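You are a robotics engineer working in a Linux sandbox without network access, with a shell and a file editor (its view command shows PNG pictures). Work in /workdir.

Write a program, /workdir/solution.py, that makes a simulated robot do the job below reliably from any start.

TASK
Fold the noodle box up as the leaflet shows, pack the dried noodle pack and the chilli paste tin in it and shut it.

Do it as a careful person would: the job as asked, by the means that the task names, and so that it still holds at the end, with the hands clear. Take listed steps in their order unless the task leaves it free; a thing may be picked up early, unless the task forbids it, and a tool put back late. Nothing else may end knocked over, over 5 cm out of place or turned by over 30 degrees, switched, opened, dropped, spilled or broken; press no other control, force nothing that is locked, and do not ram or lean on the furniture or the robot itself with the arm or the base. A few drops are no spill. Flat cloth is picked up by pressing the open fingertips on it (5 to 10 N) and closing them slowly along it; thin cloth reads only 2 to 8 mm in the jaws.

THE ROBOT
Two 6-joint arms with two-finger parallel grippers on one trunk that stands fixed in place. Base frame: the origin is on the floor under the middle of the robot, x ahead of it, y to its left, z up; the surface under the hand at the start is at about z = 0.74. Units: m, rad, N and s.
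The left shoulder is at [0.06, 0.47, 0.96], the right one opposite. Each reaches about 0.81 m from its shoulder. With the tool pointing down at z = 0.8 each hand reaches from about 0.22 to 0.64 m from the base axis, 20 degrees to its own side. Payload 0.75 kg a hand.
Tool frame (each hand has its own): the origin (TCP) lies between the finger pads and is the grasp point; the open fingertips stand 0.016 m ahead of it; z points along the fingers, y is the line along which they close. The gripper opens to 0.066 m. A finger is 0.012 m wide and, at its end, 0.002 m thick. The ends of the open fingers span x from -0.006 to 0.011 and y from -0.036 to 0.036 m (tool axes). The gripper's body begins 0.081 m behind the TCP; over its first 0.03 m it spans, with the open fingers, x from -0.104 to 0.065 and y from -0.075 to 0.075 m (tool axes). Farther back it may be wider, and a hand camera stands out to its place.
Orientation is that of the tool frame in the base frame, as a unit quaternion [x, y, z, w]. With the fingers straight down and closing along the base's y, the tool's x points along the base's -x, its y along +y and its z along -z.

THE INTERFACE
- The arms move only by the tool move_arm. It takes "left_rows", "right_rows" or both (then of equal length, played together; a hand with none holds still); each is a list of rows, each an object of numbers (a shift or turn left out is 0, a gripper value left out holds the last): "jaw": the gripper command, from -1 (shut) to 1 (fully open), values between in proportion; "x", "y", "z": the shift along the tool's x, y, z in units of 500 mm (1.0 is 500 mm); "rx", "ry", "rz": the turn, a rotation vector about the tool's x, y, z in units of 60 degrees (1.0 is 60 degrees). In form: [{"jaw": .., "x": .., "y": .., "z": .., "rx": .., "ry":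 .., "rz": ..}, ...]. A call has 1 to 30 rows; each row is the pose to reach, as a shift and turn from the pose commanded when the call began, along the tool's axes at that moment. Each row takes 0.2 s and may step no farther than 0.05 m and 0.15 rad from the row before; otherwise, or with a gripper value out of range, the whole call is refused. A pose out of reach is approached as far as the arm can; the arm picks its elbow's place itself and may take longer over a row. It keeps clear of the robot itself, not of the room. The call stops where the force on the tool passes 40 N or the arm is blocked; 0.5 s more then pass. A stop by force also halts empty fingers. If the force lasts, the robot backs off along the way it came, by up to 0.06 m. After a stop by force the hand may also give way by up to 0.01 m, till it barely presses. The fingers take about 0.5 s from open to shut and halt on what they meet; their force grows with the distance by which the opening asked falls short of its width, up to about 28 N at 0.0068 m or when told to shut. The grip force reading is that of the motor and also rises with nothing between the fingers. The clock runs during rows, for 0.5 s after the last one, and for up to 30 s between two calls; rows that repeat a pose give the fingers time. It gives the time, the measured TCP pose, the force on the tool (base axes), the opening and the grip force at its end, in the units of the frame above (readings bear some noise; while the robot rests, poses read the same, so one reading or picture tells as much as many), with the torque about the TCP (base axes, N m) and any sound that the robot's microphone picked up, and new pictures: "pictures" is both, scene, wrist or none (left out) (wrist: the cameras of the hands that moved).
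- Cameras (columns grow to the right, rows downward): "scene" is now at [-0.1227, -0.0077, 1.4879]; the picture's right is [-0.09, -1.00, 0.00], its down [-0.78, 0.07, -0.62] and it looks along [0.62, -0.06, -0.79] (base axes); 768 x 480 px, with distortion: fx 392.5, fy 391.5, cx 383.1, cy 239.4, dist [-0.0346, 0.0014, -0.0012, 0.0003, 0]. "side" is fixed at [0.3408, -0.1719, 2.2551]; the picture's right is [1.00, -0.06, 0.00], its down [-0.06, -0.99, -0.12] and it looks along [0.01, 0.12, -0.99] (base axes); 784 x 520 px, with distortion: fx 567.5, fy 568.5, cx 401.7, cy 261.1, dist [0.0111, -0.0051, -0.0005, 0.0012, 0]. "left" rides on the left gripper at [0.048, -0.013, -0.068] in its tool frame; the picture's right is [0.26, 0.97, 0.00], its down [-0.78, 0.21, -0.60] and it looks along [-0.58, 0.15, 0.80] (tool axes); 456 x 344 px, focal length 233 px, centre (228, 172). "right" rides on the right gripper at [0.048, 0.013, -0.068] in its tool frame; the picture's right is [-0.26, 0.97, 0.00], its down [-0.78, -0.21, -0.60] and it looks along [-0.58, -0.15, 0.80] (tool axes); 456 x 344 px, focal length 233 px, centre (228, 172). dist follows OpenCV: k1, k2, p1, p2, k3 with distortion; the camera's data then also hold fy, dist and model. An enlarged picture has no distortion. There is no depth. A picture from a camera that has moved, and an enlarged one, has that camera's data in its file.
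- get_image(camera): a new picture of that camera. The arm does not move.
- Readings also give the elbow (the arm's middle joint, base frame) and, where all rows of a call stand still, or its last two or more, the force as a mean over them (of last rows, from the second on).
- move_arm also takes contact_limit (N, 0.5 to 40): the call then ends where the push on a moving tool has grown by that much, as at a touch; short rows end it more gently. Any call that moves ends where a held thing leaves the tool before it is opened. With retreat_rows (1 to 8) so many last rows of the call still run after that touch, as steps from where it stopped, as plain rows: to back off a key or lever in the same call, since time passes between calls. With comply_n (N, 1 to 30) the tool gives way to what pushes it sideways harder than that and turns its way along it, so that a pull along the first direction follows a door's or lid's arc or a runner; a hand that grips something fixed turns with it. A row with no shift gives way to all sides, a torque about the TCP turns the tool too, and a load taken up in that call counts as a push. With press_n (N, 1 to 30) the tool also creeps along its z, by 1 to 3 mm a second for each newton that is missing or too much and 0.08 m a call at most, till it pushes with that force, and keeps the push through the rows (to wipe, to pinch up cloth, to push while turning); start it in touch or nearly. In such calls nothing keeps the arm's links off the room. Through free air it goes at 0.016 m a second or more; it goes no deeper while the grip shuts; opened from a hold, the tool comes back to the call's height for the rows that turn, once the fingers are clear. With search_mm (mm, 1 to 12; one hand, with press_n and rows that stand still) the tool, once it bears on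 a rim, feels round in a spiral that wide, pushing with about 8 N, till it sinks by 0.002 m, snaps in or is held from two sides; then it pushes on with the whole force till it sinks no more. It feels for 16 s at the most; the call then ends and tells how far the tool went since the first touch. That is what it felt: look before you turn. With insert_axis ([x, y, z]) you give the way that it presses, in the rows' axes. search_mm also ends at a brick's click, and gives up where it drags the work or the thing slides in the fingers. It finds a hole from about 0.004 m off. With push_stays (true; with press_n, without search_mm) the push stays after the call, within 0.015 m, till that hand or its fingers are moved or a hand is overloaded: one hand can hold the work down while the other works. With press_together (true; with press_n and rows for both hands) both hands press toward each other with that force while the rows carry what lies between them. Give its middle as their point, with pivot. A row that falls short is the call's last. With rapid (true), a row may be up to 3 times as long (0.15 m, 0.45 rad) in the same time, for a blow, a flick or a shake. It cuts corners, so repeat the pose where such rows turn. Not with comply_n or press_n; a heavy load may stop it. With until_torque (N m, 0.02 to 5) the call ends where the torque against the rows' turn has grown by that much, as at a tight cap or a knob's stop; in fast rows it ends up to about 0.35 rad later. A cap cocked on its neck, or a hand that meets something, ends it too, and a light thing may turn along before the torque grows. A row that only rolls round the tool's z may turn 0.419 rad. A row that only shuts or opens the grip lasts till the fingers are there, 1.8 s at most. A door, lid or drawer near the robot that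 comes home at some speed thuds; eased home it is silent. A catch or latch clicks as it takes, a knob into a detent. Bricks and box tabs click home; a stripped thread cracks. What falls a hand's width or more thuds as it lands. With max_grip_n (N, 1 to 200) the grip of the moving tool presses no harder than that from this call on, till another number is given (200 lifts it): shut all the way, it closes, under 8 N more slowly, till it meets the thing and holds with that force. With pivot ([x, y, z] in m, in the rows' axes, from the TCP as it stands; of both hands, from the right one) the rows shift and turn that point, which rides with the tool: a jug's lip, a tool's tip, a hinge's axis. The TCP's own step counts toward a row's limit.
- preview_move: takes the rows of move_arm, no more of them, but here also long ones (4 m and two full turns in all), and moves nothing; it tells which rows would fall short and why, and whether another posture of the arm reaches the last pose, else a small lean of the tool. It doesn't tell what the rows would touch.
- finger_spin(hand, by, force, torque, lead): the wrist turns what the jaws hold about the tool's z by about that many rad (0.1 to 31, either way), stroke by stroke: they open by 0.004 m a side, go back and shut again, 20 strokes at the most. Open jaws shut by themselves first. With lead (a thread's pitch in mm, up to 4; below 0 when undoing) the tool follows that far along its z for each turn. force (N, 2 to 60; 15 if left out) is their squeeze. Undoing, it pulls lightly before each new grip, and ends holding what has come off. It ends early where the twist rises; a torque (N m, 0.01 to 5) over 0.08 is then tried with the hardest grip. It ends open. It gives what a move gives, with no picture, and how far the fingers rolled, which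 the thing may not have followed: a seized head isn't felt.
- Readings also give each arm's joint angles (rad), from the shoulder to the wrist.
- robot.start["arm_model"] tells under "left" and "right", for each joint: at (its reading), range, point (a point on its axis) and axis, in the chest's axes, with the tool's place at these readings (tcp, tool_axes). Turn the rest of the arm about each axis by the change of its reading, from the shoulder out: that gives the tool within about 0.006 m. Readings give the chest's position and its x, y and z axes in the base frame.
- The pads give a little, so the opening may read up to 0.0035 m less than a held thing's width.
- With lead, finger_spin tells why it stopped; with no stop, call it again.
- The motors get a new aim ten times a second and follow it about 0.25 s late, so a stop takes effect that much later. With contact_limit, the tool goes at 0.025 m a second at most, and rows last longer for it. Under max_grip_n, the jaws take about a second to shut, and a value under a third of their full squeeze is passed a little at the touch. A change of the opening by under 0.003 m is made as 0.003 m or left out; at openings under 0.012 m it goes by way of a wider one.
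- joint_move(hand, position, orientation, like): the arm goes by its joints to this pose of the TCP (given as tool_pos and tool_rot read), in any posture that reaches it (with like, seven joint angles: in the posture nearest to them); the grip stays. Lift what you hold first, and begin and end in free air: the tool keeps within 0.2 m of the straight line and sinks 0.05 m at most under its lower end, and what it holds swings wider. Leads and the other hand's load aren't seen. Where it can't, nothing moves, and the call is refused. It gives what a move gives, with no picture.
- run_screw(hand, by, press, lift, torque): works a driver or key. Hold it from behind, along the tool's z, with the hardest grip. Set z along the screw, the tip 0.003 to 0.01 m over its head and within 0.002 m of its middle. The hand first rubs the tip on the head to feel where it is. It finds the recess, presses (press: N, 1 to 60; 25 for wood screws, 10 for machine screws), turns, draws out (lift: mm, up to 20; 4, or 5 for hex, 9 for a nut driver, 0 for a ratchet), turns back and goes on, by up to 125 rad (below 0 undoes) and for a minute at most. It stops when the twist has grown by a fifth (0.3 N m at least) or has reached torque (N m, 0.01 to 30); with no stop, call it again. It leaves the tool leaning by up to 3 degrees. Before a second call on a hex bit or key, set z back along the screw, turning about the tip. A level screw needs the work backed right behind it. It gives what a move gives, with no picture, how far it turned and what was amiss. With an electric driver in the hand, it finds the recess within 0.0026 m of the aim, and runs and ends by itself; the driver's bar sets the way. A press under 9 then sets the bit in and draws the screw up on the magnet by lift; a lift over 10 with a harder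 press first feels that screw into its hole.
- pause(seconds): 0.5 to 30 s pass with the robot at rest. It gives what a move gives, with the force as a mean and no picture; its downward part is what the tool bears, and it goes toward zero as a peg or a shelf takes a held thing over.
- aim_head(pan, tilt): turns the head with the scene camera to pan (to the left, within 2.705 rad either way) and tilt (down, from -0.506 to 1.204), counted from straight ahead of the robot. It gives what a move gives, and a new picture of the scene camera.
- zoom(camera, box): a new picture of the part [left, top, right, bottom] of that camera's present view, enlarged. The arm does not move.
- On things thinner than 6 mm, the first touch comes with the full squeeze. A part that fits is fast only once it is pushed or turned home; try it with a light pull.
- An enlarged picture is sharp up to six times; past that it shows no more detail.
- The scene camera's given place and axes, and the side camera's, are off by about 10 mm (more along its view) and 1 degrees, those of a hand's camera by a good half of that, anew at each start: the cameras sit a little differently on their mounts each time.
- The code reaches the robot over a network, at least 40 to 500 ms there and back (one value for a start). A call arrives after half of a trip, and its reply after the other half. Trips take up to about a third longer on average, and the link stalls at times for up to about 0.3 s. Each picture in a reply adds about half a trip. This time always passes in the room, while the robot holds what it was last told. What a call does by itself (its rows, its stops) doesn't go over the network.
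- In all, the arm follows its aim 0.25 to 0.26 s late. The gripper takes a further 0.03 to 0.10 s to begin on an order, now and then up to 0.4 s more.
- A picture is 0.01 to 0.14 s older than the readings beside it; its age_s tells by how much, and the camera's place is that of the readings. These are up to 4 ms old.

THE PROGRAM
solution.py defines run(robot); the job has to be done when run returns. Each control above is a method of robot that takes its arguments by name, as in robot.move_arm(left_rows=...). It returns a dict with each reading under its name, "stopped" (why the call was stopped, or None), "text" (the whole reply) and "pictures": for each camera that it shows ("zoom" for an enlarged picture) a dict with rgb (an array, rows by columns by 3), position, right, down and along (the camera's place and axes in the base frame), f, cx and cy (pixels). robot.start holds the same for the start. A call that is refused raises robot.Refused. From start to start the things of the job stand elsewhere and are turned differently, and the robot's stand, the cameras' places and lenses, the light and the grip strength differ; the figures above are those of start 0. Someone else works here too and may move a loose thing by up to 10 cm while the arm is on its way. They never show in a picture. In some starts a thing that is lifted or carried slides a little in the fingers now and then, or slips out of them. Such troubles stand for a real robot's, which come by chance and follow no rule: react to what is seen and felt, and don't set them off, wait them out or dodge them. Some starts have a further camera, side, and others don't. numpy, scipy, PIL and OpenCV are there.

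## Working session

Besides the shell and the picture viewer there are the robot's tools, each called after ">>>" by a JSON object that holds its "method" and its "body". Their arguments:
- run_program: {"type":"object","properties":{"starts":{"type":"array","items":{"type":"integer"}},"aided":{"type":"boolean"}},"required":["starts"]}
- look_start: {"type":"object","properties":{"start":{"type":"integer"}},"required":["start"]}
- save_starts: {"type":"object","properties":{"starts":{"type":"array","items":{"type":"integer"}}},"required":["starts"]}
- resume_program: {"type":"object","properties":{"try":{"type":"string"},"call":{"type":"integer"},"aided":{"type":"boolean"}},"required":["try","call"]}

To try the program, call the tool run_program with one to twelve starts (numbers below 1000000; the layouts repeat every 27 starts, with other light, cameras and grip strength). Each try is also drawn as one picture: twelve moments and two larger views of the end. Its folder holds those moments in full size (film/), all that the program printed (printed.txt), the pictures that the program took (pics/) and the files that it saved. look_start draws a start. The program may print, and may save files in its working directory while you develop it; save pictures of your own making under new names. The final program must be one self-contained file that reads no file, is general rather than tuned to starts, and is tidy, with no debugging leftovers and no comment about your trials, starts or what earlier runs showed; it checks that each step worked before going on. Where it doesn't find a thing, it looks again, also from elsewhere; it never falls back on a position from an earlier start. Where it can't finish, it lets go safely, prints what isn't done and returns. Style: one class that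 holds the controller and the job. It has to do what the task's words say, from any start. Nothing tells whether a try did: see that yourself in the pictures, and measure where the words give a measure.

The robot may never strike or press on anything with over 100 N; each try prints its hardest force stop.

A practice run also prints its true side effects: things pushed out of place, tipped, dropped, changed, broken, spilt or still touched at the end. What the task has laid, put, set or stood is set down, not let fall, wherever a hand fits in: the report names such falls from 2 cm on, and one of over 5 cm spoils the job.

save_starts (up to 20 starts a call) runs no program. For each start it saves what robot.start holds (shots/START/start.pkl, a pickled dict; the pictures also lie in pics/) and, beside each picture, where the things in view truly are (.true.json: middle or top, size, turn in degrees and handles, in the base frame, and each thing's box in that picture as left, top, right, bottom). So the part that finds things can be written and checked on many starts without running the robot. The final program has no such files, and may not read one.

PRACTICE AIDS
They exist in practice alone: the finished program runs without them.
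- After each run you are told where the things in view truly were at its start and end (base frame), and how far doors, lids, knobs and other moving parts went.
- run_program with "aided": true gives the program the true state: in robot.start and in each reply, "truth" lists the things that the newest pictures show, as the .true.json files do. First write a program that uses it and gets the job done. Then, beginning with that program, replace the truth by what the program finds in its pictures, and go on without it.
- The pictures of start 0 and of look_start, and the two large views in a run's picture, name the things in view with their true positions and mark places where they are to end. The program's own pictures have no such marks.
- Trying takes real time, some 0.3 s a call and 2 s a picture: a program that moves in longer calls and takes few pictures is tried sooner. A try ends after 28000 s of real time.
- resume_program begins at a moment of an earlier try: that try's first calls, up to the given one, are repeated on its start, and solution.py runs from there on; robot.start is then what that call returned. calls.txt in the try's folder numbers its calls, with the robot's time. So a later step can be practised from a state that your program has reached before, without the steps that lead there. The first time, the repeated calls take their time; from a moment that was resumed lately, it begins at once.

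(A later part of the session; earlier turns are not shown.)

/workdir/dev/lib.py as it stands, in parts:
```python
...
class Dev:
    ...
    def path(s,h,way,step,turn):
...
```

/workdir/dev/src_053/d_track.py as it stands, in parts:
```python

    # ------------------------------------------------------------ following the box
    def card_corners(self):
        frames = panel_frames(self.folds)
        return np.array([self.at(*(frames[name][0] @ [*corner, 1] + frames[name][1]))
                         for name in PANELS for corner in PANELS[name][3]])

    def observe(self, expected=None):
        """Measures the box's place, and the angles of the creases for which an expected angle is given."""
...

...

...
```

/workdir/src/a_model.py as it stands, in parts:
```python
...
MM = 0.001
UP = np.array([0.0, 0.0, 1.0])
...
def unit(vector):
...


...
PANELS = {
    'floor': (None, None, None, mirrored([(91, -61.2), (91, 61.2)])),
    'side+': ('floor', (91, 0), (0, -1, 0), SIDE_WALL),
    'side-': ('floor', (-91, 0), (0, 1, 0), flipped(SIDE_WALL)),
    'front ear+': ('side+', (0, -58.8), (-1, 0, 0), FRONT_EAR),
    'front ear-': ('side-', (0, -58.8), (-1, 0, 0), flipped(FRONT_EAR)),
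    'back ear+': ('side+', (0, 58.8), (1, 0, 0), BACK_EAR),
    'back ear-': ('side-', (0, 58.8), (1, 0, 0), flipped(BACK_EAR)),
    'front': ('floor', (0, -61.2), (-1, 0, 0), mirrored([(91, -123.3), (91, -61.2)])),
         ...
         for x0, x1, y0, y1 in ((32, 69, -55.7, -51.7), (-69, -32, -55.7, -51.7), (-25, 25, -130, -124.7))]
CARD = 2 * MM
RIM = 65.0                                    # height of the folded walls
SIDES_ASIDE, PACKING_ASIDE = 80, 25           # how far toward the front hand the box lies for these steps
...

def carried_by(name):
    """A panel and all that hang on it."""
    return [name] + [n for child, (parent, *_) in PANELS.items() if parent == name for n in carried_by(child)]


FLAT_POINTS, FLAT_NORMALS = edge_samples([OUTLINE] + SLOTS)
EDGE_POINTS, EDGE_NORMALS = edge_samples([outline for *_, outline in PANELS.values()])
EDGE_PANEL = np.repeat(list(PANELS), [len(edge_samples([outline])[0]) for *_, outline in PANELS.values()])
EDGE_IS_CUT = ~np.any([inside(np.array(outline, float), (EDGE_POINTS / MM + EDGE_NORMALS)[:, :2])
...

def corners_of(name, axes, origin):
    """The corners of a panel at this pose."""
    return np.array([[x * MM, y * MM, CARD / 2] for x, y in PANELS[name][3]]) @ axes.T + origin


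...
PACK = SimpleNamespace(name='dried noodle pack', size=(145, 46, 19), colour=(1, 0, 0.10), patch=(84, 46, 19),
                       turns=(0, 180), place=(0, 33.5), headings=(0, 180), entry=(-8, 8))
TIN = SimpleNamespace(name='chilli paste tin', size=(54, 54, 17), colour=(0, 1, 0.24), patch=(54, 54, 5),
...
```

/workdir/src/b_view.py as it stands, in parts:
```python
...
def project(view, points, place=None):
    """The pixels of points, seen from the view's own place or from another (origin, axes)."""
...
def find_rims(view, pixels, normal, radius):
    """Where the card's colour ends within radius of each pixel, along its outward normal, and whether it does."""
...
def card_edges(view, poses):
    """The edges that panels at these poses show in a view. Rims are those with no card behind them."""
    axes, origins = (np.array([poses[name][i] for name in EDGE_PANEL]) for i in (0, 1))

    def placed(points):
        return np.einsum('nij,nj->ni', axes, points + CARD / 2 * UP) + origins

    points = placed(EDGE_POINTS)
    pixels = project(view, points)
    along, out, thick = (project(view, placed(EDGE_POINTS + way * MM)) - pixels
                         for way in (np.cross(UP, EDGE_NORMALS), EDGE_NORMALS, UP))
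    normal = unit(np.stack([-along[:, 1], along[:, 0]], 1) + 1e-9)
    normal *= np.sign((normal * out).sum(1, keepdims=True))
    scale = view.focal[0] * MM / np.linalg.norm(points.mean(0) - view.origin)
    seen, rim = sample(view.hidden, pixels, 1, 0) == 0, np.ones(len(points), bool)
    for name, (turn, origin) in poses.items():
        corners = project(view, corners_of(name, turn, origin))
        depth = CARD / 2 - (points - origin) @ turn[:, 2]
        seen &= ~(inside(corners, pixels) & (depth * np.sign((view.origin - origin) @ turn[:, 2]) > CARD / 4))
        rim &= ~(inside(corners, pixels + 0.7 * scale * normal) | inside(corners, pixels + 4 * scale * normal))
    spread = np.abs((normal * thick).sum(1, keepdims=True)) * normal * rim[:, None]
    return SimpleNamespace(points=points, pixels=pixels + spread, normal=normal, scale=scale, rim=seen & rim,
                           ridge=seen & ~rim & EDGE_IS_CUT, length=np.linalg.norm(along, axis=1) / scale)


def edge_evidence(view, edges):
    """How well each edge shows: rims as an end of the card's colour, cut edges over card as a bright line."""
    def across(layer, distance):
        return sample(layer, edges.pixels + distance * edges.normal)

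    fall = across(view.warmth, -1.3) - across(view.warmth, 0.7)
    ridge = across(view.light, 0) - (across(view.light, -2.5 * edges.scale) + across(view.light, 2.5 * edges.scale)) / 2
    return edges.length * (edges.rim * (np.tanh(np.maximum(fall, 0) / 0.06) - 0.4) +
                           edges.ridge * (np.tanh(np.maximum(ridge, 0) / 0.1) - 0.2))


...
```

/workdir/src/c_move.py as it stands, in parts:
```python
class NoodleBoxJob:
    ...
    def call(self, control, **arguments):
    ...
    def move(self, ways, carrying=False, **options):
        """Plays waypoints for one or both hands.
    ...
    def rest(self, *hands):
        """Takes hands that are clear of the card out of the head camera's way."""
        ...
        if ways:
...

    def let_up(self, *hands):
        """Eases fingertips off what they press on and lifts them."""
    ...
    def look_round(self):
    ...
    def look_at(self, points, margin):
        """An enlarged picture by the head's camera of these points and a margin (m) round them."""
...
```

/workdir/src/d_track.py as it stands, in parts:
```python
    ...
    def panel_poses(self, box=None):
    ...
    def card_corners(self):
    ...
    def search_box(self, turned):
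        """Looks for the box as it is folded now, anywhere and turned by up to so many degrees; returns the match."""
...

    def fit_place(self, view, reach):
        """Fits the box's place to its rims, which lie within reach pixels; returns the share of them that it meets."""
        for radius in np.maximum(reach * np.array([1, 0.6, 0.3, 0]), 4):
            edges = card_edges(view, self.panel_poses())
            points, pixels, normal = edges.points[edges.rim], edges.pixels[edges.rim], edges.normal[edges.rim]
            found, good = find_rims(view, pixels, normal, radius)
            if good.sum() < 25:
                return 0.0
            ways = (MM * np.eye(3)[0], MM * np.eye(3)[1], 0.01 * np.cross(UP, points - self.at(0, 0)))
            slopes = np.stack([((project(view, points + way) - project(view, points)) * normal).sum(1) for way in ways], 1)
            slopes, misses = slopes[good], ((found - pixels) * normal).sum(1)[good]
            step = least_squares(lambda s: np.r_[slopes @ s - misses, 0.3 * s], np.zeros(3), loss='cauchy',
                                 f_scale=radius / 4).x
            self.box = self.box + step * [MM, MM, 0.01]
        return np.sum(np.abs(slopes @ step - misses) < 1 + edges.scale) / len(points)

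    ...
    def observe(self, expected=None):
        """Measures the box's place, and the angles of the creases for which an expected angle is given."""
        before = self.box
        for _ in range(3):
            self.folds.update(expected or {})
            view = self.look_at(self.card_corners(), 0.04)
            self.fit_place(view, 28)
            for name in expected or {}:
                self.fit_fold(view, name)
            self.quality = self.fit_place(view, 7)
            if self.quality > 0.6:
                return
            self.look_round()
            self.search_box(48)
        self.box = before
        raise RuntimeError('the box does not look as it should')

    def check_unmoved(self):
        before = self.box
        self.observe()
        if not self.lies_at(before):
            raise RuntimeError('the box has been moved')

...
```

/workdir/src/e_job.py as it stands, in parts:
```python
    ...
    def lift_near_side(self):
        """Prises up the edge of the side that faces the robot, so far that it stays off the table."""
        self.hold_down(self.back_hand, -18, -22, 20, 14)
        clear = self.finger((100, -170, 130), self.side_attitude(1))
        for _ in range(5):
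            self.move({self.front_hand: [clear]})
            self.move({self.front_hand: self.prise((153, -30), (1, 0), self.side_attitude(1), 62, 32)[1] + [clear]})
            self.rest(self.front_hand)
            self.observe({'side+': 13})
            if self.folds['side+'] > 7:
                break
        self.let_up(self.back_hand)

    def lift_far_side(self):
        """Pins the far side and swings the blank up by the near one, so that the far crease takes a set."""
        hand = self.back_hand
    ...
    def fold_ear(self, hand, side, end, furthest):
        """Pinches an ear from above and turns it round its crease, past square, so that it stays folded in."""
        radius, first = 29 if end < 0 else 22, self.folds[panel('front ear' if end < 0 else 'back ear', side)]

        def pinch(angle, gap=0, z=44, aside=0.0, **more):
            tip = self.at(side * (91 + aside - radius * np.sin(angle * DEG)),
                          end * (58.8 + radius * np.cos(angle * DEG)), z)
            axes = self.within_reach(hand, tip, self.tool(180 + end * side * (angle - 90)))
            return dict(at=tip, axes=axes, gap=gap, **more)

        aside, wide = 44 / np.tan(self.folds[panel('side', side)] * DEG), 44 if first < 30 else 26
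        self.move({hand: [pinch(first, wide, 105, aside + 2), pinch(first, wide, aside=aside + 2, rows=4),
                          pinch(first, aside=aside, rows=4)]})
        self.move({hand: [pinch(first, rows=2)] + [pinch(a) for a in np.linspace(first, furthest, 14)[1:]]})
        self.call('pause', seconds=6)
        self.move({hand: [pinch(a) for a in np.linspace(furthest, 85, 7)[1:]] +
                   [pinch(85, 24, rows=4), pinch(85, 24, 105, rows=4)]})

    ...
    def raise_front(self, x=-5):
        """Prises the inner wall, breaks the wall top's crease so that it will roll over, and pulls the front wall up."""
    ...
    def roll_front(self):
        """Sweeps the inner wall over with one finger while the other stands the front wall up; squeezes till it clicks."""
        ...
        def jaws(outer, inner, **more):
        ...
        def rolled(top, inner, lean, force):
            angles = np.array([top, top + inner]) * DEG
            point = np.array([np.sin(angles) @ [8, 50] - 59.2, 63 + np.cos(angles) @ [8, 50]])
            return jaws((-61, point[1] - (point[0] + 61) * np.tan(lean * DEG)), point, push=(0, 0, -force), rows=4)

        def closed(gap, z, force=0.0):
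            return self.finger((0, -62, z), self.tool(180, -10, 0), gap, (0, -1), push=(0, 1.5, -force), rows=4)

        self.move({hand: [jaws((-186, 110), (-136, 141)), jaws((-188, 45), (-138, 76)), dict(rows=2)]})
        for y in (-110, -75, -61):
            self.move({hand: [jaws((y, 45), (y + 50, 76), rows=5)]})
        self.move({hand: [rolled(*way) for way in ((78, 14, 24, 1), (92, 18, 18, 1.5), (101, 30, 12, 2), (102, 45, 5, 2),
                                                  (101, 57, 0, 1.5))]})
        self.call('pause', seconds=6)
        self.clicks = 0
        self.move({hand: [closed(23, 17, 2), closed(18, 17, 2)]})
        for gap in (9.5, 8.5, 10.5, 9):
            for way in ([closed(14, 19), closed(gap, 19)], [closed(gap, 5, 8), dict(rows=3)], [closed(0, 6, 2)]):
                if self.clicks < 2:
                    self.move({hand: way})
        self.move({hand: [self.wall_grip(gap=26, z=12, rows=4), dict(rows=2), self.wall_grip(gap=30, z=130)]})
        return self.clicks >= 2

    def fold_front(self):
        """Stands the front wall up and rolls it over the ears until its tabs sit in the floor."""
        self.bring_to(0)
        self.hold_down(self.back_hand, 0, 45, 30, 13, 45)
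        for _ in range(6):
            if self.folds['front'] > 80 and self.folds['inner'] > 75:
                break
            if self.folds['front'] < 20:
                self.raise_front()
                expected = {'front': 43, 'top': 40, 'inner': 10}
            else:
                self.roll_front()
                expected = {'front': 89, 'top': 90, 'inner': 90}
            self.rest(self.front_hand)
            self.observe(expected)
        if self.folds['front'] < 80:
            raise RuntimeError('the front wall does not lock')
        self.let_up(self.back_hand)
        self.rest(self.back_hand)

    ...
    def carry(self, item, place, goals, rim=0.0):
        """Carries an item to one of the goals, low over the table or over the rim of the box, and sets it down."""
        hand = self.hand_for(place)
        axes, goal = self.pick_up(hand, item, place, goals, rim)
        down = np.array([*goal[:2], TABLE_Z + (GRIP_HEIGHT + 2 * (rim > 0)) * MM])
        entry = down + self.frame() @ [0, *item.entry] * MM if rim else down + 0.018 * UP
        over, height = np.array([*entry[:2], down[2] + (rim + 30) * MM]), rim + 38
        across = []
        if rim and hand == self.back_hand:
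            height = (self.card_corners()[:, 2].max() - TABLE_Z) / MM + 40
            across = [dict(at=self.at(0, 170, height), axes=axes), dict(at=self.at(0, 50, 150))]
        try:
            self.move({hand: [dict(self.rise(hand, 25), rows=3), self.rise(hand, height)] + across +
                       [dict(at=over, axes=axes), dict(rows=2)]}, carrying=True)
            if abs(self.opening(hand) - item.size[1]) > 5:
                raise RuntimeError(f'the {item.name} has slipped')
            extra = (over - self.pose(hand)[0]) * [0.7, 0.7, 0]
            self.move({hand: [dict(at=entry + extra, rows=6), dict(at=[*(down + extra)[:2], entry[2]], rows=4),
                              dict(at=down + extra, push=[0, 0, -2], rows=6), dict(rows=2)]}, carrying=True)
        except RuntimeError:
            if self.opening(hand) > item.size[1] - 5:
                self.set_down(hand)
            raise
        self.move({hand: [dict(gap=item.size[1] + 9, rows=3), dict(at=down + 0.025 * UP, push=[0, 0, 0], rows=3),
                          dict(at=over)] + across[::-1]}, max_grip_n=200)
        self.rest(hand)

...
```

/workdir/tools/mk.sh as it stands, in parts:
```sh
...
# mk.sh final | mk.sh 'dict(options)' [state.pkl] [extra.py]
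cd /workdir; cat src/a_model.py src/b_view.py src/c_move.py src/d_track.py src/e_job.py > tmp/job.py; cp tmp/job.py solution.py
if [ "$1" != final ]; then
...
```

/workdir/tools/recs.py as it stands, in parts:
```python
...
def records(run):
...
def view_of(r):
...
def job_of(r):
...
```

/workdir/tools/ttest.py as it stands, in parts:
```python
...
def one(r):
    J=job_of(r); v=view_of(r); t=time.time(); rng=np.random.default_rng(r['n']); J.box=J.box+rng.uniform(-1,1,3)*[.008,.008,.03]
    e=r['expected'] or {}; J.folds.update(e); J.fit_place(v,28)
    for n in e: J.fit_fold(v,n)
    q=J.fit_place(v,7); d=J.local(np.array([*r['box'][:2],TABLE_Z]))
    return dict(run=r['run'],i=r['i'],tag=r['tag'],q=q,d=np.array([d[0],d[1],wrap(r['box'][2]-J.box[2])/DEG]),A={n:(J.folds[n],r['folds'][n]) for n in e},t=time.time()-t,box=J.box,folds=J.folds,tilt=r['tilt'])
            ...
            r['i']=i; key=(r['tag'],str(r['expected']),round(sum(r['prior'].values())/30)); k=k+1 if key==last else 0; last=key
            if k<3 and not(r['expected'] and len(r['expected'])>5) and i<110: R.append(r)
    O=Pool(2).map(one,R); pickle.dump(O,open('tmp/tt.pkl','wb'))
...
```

```bash
cd /workdir; for s in 27 49; do grep -A26 "STAGE 8" runs/053_start$s/log.txt | grep -E "carry|pick_up:121[56]|TXT" | head -6 | cut -c1-120; done; ls runs/053_start27/film; sed -n '360,364p' runs/053_start27/calls.txt; sed -n 1,36p dev/geo.py | cut -c1-260
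```

```text
[358] pick_up:1215 l 110 475 5.7 e 4 2 -1 g66 |box 0 0 0.0  F 4 3
[359] pick_up:1216 l 111 475 4.9 e 4 2 -2 g46 |box 0 0 0.0  F 4 3
[361] carry:1233 l 1 27 98.2 e 1 1 -5 g46 |box 0 0 0.0  F 13 2
[362] carry:1238 l 2 33 6.6 e 3 0 -1 g46 |box -1 -1 0.0  F 11 1
[363] carry:1244 l 1 170 189.8 e 1 -0 -3 g56 |box 0 1 0.3 BW=33 F 12 1
[333] pick_up:1215 l -14 502 6.2 e 1 2 -2 g66 |box 0 0 0.0  F 4 4
[334] pick_up:1216 l -13 502 4.8 e 3 2 -4 g46 |box 0 0 0.0  F 4 4
[336] carry:1233 l 0 27 96.7 e 0 1 -6 g46 |box 0 0 0.0  F 14 2
[337] carry:1238 l 3 34 4.7 e 3 2 -3 g46 |box 0 -1 0.0 B+=84 F 12 2
[338] carry:1244 l 1 170 188.2 e 1 -0 -4 g56 |box 1 6 -0.3 BW=40 F 11 2
00_0s.png
01_37s.png
02_86s.png
03_127s.png
04_174s.png
05_249s.png
06_402s.png
07_562s.png
08_702s.png
09_830s.png
10_987s.png
11_1118s.png
360 1008.0 s move_arm
361 1012.3 s move_arm
362 1016.9 s move_arm
363 1021.3 s move_arm
364 1027.9 s move_arm
"""Offline clearance model of the arms, and a drawing tool."""
import sys; sys.path.insert(0,'/workdir/dev')
from core import *
from scipy.spatial import ConvexHull
import itertools
def bx(x,y,z): return np.array(list(itertools.product(x,y,z)),float)
def ring(r,z,n=8): return np.array([[r*np.cos(a),r*np.sin(a),z] for a in (np.arange(n)+.5)*2*np.pi/n])
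class Part:
    def __init__(s,name,v):
        s.name=name; s.v=np.array(v,float)*MM; h=ConvexHull(s.v); s.eq=np.unique(h.equations.round(6),axis=0); s.tri=h.simplices; s.n=h.equations[:,:3]
        e={tuple(sorted(p)) for t in h.simplices for p in itertools.combinations(t,2)}
        s.p=np.vstack([s.v]+[np.linspace(s.v[a],s.v[b],2+int(np.linalg.norm(s.v[a]-s.v[b])/0.012))[1:-1] for a,b in e])
        s.c=s.v.mean(0); s.r=np.linalg.norm(s.v-s.c,axis=1).max()
def finger(k): return Part('finger',np.vstack([bx((-3,8),(0,2*k),[0]),bx((-22,20),(8*k,25*k),[-57]),bx((-28,28),(8*k,26*k),[-70]),bx((-20,20),(8*k,26*k),[-92])]))
F={1:finger(1),-1:finger(-1)}
BODY=[Part('rail',bx((-24,24),(-76,76),(-92,-118))),Part('motor',bx((-40,18),(-24,24),(-102,-152))),Part('d405',np.vstack([bx([-40],(-24,24),(-128,-152)),bx([-64],(-26,26),(-128,-157)),bx([-104],(-26,26),(-110,-140))])),Part('wrist',np.vstack([ring(36,-150),ri
CAM={h:Part('cam',bx((42,65),(-13*SIDE[h]-12,-13*SIDE[h]+12),(-88,-111))) for h in HANDS}
FORE=[Part('fore',np.vstack([ring(32,10),ring(52,-50),ring(52,-110)])),Part('fore2',np.vstack([ring(35,-110),ring(35,-320)]))]
PLATE=Part('plate',bx((-300,180),(-600,600),(600,830)))
def arm(hand,tip,axes,jaw):
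    q,st=inverse(hand,tip,axes); o=tip-axes@[TIP[0],0,0]; g=(jaw+1)*0.0165
    P=[(F[k],o+axes[:,1]*g*k,axes) for k in (1,-1)]+[(p,o,axes) for p in BODY+[CAM[hand]]]
    m=-SIDE[hand]; up=rot_z(m*q[0])@rot_y(q[1]); fore=up@rot_y(q[2]-np.pi/2)@rot_y(np.pi/2); w=tip-axes@WRIST_TO_TIP
    return P+[(p,w,fore) for p in FORE]
def sd(A,pts):
    p,o,R=A; l=(pts-o)@R; return (l@p.eq[:,:3].T+p.eq[:,3]).max(1).min()
def gap(As,Bs):
    best=(0.2,'','')
    for A in As:
        for B in Bs:
            if np.linalg.norm(A[1]+A[2]@A[0].c-B[1]-B[2]@B[0].c)-A[0].r-B[0].r>best[0]: continue
            d=min(sd(A,B[0].p@B[2].T+B[1]),sd(B,A[0].p@A[2].T+A[1]))
            if d<best[0]: best=(d,A[0].name,B[0].name)
    return best
def low(As): return min(((A[0].v@A[2].T+A[1])[:,2].min()-TABLE_Z,A[0].name) for A in As if A[0].name!='finger')
def plate(As): return min((sd((PLATE,np.zeros(3),np.eye(3)),A[0].p@A[2].T+A[1]),A[0].name) for A in As)
```

```bash
cd /workdir; python3 - <<'E'
p='src/d_track.py'; s=open(p).read()
s=s.replace('''        before = self.box
        for _ in range(3):
            self.folds.update(expected or {})
            view = self.look_at(self.card_corners(), 0.04)
            self.fit_place(view, 28)
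            for name in expected or {}:
''','''        before, expected = self.box, expected or {name: self.folds[name] for name in ['back'] if 5 < self.folds[name] < 80}
        for _ in range(3):
            self.folds.update(expected)
            view = self.look_at(self.card_corners(), 0.04)
            self.fit_place(view, 28)
            for name in expected:
''')
open(p,'w').write(s)
p='src/a_model.py'; s=open(p).read()
s=s.replace("place=(0, 33.5), headings=(0, 180), entry=(-8, 8)","place=(0, 32), headings=(0, 180), entry=(-7, 8)")
s=s.replace('''CARD = 2 * MM
''','''LOCKED = {'side+': 89, 'side-': 89, 'front ear+': 91, 'front ear-': 91, 'front': 89, 'top': 87, 'inner': 94}
CARD = 2 * MM
''')
open(p,'w').write(s)
p='src/e_job.py'; s=open(p).read()
s=s.replace("dict(gap=item.size[1] + 9, rows=3)","dict(gap=item.size[1] + 6, rows=3)")
a=s.index("        for _ in range(6):\n            if self.folds['front'] > 80"); b=s.index("        self.let_up(self.back_hand)\n        self.rest(self.back_hand)\n\n    # ------------------------------------------------------------ the lid")
s=s[:a]+'''        for _ in range(6):
            if self.folds['front'] < 20:
                self.raise_front()
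                expected = {'front': 43, 'top': 38, 'inner': 5}
            else:
                self.roll_front()
                expected = {'front': 89, 'top': 87, 'inner': 94} if self.clicks >= 2 else {'front': 51, 'top': 57, 'inner': 60}
            self.rest(self.front_hand)
            self.observe(expected)
            if self.folds['front'] > 80 and self.clicks >= 2:
                break
        if self.folds['front'] <= 80:
            raise RuntimeError('the front wall does not lock')
        self.folds.update(LOCKED)
'''+s[b:]
s=s.replace("""        return self.clicks >= 2
""","")
s=s.replace("""        self.call('pause', seconds=6)
        self.clicks = 0
""","""        self.call('pause', seconds=6)
""").replace("""        self.move({hand: [jaws((-186, 110)""","""        self.clicks = 0
        self.move({hand: [jaws((-186, 110)""")
open(p,'w').write(s)
p='tools/ttest.py'; s=open(p).read()
s=s.replace("e=r['expected'] or {}; J.folds.update(e);","e=r['expected'] or {n:J.folds[n] for n in ['back'] if 5<J.folds[n]<80}\n    if J.folds['front']>80: J.folds.update(LOCKED)\n    if e.get('front')==43: e=dict(front=43,top=38,inner=5)\n    if e.get('front')==89 and r['folds']['front']<70: e=dict(front=51,top=57,inner=60)\n    J.folds.update(e);")
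s=s.replace("if k<3 and","if not r['tilt']>2 and k<2 and")
open(p,'w').write(s)
E
tools/mk.sh 'dict()'; time python3 tools/ttest.py runs/053_start{27,36,43,49} runs/050_start{0,6} 2>&1 | tail -30
```

```text
298 median |err| [0.35 0.36 0.12] 95% [0.85 1.78 0.44] q 5% [0.55 0.73 0.95] time 2.531686305999756
B+hi:6:-1.1/2 B-hi:6:-0.7/1 B-lo:1:-3.9/4 BWhi:9:-0.5/1 BWlo:58:1.2/59 F+hi:6:2.6/3 F+lo:1:-2.3/2 F-hi:6:-0.5/1 FWhi:6:0.0/0 FWlo:8:-0.8/2 IWhi:8:-4.6/6 IWlo:6:-0.6/1 LIDhi:20:-1.2/18 LIDlo:2:1.5/2 S+hi:6:0.0/0 S+lo:8:-0.5/1 S-hi:6:0.2/1 S-lo:15:0.5/2 TGhi:6:0.1/2 WThi:6:1.9/9 WTlo:8:0.8/4
bad 25
053_start27 47 shut q0.96 [ 0.2  0.6 -0.3] LID=104(89) 
053_start36 43 shut q0.89 [ 0.5 -0.   0.1] LID=74(88) 
053_start43 51 shut q0.85 [0.7 0.  0.2] LID=70(88) 
053_start49 34 raise_lid q0.86 [0.3 3.1 1.1] BW=44(44) 1
053_start49 38 pack q0.59 [-0.9 -2.5 -1.7] BW=44(40) 
053_start49 39 check_unmoved q0.55 [-0.8 -4.5 -1.7] BW=44(40) 
053_start49 43 shut q0.85 [ 0.2 -0.   0.2] LID=72(88) 
053_start49 44 shut q0.90 [0.  0.2 0.2] BW=90(90) LID=104(90) 
050_start0 48 fold_front q0.75 [-0.1  4.5 -0.1] FW=43(41) WT=38(37) IW=4(5) 
050_start0 51 raise_lid q0.64 [ 0.6 -1.   0.2] TG=64(65) 
050_start0 65 shut q0.63 [ 0.3 -2.1 -0.4]  
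050_start0 66 shut q0.62 [ 0.6  3.  -0. ] LID=79(95) 
050_start0 72 shut q0.78 [ 0.4 -6.9 -0.1]  
050_start0 73 shut q0.72 [0.4 2.2 0.3] LID=80(98) 
050_start0 77 shut q0.65 [0.6 1.1 0.1]  
050_start0 78 shut q0.77 [0.2 1.8 0.2] LID=81(98) 
050_start6 37 raise_lid q0.53 [  0.2 -18.5  -0.2] BW=12(5) 1
050_start6 38 raise_lid q0.74 [1.2 1.2 0. ] BW=48(39) 1
050_start6 39 check_unmoved q0.66 [ 0.6 -0.4  0.3] BW=45(36) 
050_start6 40 bring_to q0.68 [ 0.4 -1.2  0.3] BW=44(36) 
050_start6 41 check_unmoved q0.66 [ 0.5 -1.1  0.3] BW=44(36) 
050_start6 42 pack q0.53 [ 0.6 -1.   0.1] BW=94(35) 
050_start6 43 check_unmoved q0.55 [ 0.5 -1.   0.2] BW=94(35) 
050_start6 44 pack q0.58 [ 0.2 -0.5  0. ] BW=42(35) 
050_start6 45 check_unmoved q0.58 [ 0.2 -0.5  0.1] BW=42(35) 
real	1m31.332s
user	2m54.472s
sys	0m0.861s
```

```bash
cd /workdir; python3 - <<'E'
p='src/d_track.py'; s=open(p).read()
a=s.index("    def fit_place(self"); b=s.index("    def check_unmoved")
s=s[:a]+'''    def fit_rims(self, view, names, reach):
        """Fits the box's place and the named creases to rims within reach pixels; returns the share of rims met."""
        def nudge(step):
            self.box = self.box + step[:3] * [MM, MM, 0.01]
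            self.folds.update({name: self.folds[name] + turn for name, turn in zip(names, step[3:])})
            return project(view, edge_points(self.panel_poses()))

        units = np.eye(3 + len(names))
        for radius in np.maximum(reach * np.array([1, 0.6, 0.3, 0]), 4):
            edges = card_edges(view, self.panel_poses())
            found, good = find_rims(view, edges.pixels, edges.normal, radius)
            good &= edges.rim
            if good.sum() < 25:
                return 0.0
            slopes = np.array([((nudge(step) - nudge(-step)) * edges.normal).sum(1) for step in units]).T[good]
            misses = ((found - edges.pixels) * edges.normal).sum(1)[good]
            best = least_squares(lambda step: np.r_[slopes @ step - misses, 0.3 * step], 0 * units[0], loss='cauchy',
                                 f_scale=radius / 4).x
            nudge(best)
        return np.sum(np.abs(slopes @ best - misses) < 1 + edges.scale) / edges.rim.sum()

    def fit_fold(self, view, name, expected):
        """Turns a crease of the model to the angle at which the card's edges show best."""
        def score(angle):
            self.folds[name] = angle
            return edge_evidence(view, card_edges(view, self.panel_poses())).sum() - min(abs(angle - expected) / 20, 2)

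        best = max([self.folds[name], *np.arange(-3, 110 if 'ear' in name else 97, 1.5)], key=score)
        self.folds[name] = max(best + np.arange(-1, 1.1, 0.5), key=score)

    def measure(self, view, expected):
        """Fits the model to a view; returns the share of its rims that are there."""
        self.folds.update(expected)
        self.fit_rims(view, expected, 28)
        for name, angle in expected.items():
            self.fit_fold(view, name, angle)
        return self.fit_rims(view, expected, 7)

    def observe(self, expected=None):
        """Measures the box's place, and the angles of the creases for which an expected angle is given."""
        before = self.box, dict(self.folds)
        if not expected:
            expected = {name: self.folds[name] for name in ('back', 'lid') if 5 < self.folds['back'] < 80}
        for _ in range(3):
            self.folds.update(expected)
            self.quality = self.measure(self.look_at(self.card_corners(), 0.04), expected)
            if self.quality > 0.6:
                return
            self.box, self.folds = before[0], {**before[1], **expected}
            self.look_round()
            self.search_box(48)
        self.box, self.folds = before
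        raise RuntimeError('the box does not look as it should')

'''+s[b:]
open(p,'w').write(s)
p='src/b_view.py'; s=open(p).read()
a=s.index("    axes, origins = (np.array([poses[name][i]"); b=s.index("    normal = unit(np.stack([-along")
s=s[:a]+'''    points = edge_points(poses)
    pixels = project(view, points)
    along, out, thick = (project(view, edge_points(poses, way * MM)) - pixels
                         for way in (np.cross(UP, EDGE_NORMALS), EDGE_NORMALS, UP))
'''+s[b:]
s=s.replace("SimpleNamespace(points=points, pixels=pixels + spread","SimpleNamespace(pixels=pixels + spread")
s=s.replace("(np.tanh(np.maximum(fall, 0) / 0.06) - 0.4)","(np.tanh(np.maximum(fall, 0) / 0.06) - 0.5)").replace("/ 0.1) - 0.2))","/ 0.1) - 0.3))")
open(p,'w').write(s)
p='src/a_model.py'; s=open(p).read()
a=s.index("def carried_by"); b=s.index("FLAT_POINTS, FLAT_NORMALS")
s=s[:a]+s[b:]
s=s.replace("EDGE_PANEL = np.repeat(list(PANELS), [","EDGE_PANEL = np.repeat(range(len(PANELS)), [")
s=s.replace('''def corners_of(''','''def edge_points(poses, offset=0.0):
    """The points along the edges of panels at these poses, moved by an offset in each panel's own axes."""
    axes, origins = (np.array(part)[EDGE_PANEL] for part in zip(*poses.values()))
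    return np.einsum('nij,nj->ni', axes, EDGE_POINTS + offset + CARD / 2 * UP) + origins


def corners_of(''')
open(p,'w').write(s)
p='tools/ttest.py'; s=open(p).read()
s=s.replace("for n in ['back'] if 5<J.folds[n]<80","for n in ['back','lid'] if 5<J.folds['back']<80")
a=s.index("    J.folds.update(e);"); b=s.index("d=J.local")
s=s[:a]+"    q=J.measure(v,e); "+s[b:]
open(p,'w').write(s)
E
tools/mk.sh 'dict()'; time python3 tools/ttest.py runs/053_start{27,36,43,49} runs/050_start{0,6} 2>&1 | tail -30
```

```text
298 median |err| [0.36 0.32 0.1 ] 95% [0.83 1.57 0.33] q 5% [0.65 0.84 0.95] time 2.3569176197052
B+hi:6:-1.1/2 B-hi:6:0.1/0 B-lo:1:-4.0/4 BWhi:9:6.7/10 BWlo:58:-0.3/10 F+hi:6:2.6/3 F+lo:1:-2.3/2 F-hi:6:0.2/2 FWhi:6:0.0/0 FWlo:8:-0.1/1 IWhi:8:-4.6/10 IWlo:6:-2.4/5 LIDhi:21:0.1/18 LIDlo:48:0.4/2 S+hi:6:0.0/0 S+lo:8:-0.1/1 S-hi:6:0.5/1 S-lo:15:0.2/1 TGhi:6:-0.0/2 WThi:6:1.8/4 WTlo:8:1.8/9
bad 17
053_start27 47 shut q0.96 [ 0.2  0.6 -0.3] LID=94(89) 
053_start27 48 shut q0.94 [ 0.2 -1.3 -0.1] BW=97(90) LID=83(90) 
053_start36 43 shut q0.87 [ 0.5 -0.   0.1] LID=78(88) 
053_start43 50 shut q0.83 [ 0.7 -2.5  0.3] BW=99(90) LID=61(71) 
053_start43 52 shut q0.94 [-0.1 -1.7  0.3] BW=97(90) LID=83(90) 
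053_start49 42 shut q0.83 [-0.7 -1.8 -0.4] BW=101(90) LID=60(72) 
053_start49 44 shut q0.90 [-0.1 -1.6  0.1] BW=97(90) LID=83(90) 
050_start0 51 raise_lid q0.62 [ 0.6 -0.9  0.2] TG=62(65) 
050_start0 65 shut q0.64 [ 0.3 -2.2 -0.4]  
050_start0 66 shut q0.65 [ 0.6  3.  -0. ] LID=81(95) 
050_start0 72 shut q0.78 [ 0.4 -6.9 -0.1]  
050_start0 73 shut q0.71 [0.5 2.2 0.3] LID=81(98) 
050_start0 77 shut q0.65 [0.6 1.1 0.1]  
050_start0 78 shut q0.77 [0.2 1.8 0.2] LID=82(98) 
050_start6 37 raise_lid q0.85 [ 0.  -0.1 -0.2] BW=11(5) 1
050_start6 38 raise_lid q0.71 [1.2 0.8 0.1] BW=48(39) 1
050_start6 48 shut q0.85 [ 0.3 -3.4  0.4] BW=98(90) LID=82(90) 
real	1m33.635s
user	2m57.593s
sys	0m2.082s
```

```bash
cd /workdir; cat > tmp/v2.py <<'E'
import sys; sys.path.insert(0,'tools')
from recs import *
for run,i in [('053_start27',48),('053_start43',52),('053_start49',44),('053_start36',44),('050_start6',48)]:
    r=records('runs/'+run)[i]; v=view_of(r); J=job_of(r); J.folds.update(LOCKED); J.folds.update(back=90,lid=90,tongue=84); J.folds['back ear+']=J.folds['back ear-']=91; J.box=r['box']; q=J.fit_rims(v,{},7); o=[]
    for a in range(74,98,2):
        J.folds['lid']=a; o.append(edge_evidence(v,card_edges(v,J.panel_poses())).sum())
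    print(run,round(q,2),round(r['folds']['lid'],1),np.round(o).astype(int))
E
python3 tmp/v2.py; python3 tmp/v.py "[('053_start27',48),('053_start49',42)]"
```

```text
053_start27 0.97 89.9 [65 64 65 59 61 62 66 74 77 78 81 80]
053_start43 0.91 89.7 [46 49 50 44 46 47 53 60 66 61 67 63]
053_start49 0.91 89.6 [58 55 59 54 54 56 62 68 69 67 73 73]
053_start36 0.95 89.6 [70 71 66 61 61 62 67 74 77 72 77 75]
050_start6 0.86 89.8 [71 65 65 59 60 61 66 75 78 67 74 71]
053_start27 48 {'back': (97, 90.3), 'lid': (83, 89.9), 'tongue': (84, 81.6), 'front': (89, 89.2)}
053_start49 42 {'back': (101, 90.4), 'lid': (60, 72.2), 'tongue': (68, 69.2), 'front': (89, 87.3)}
```

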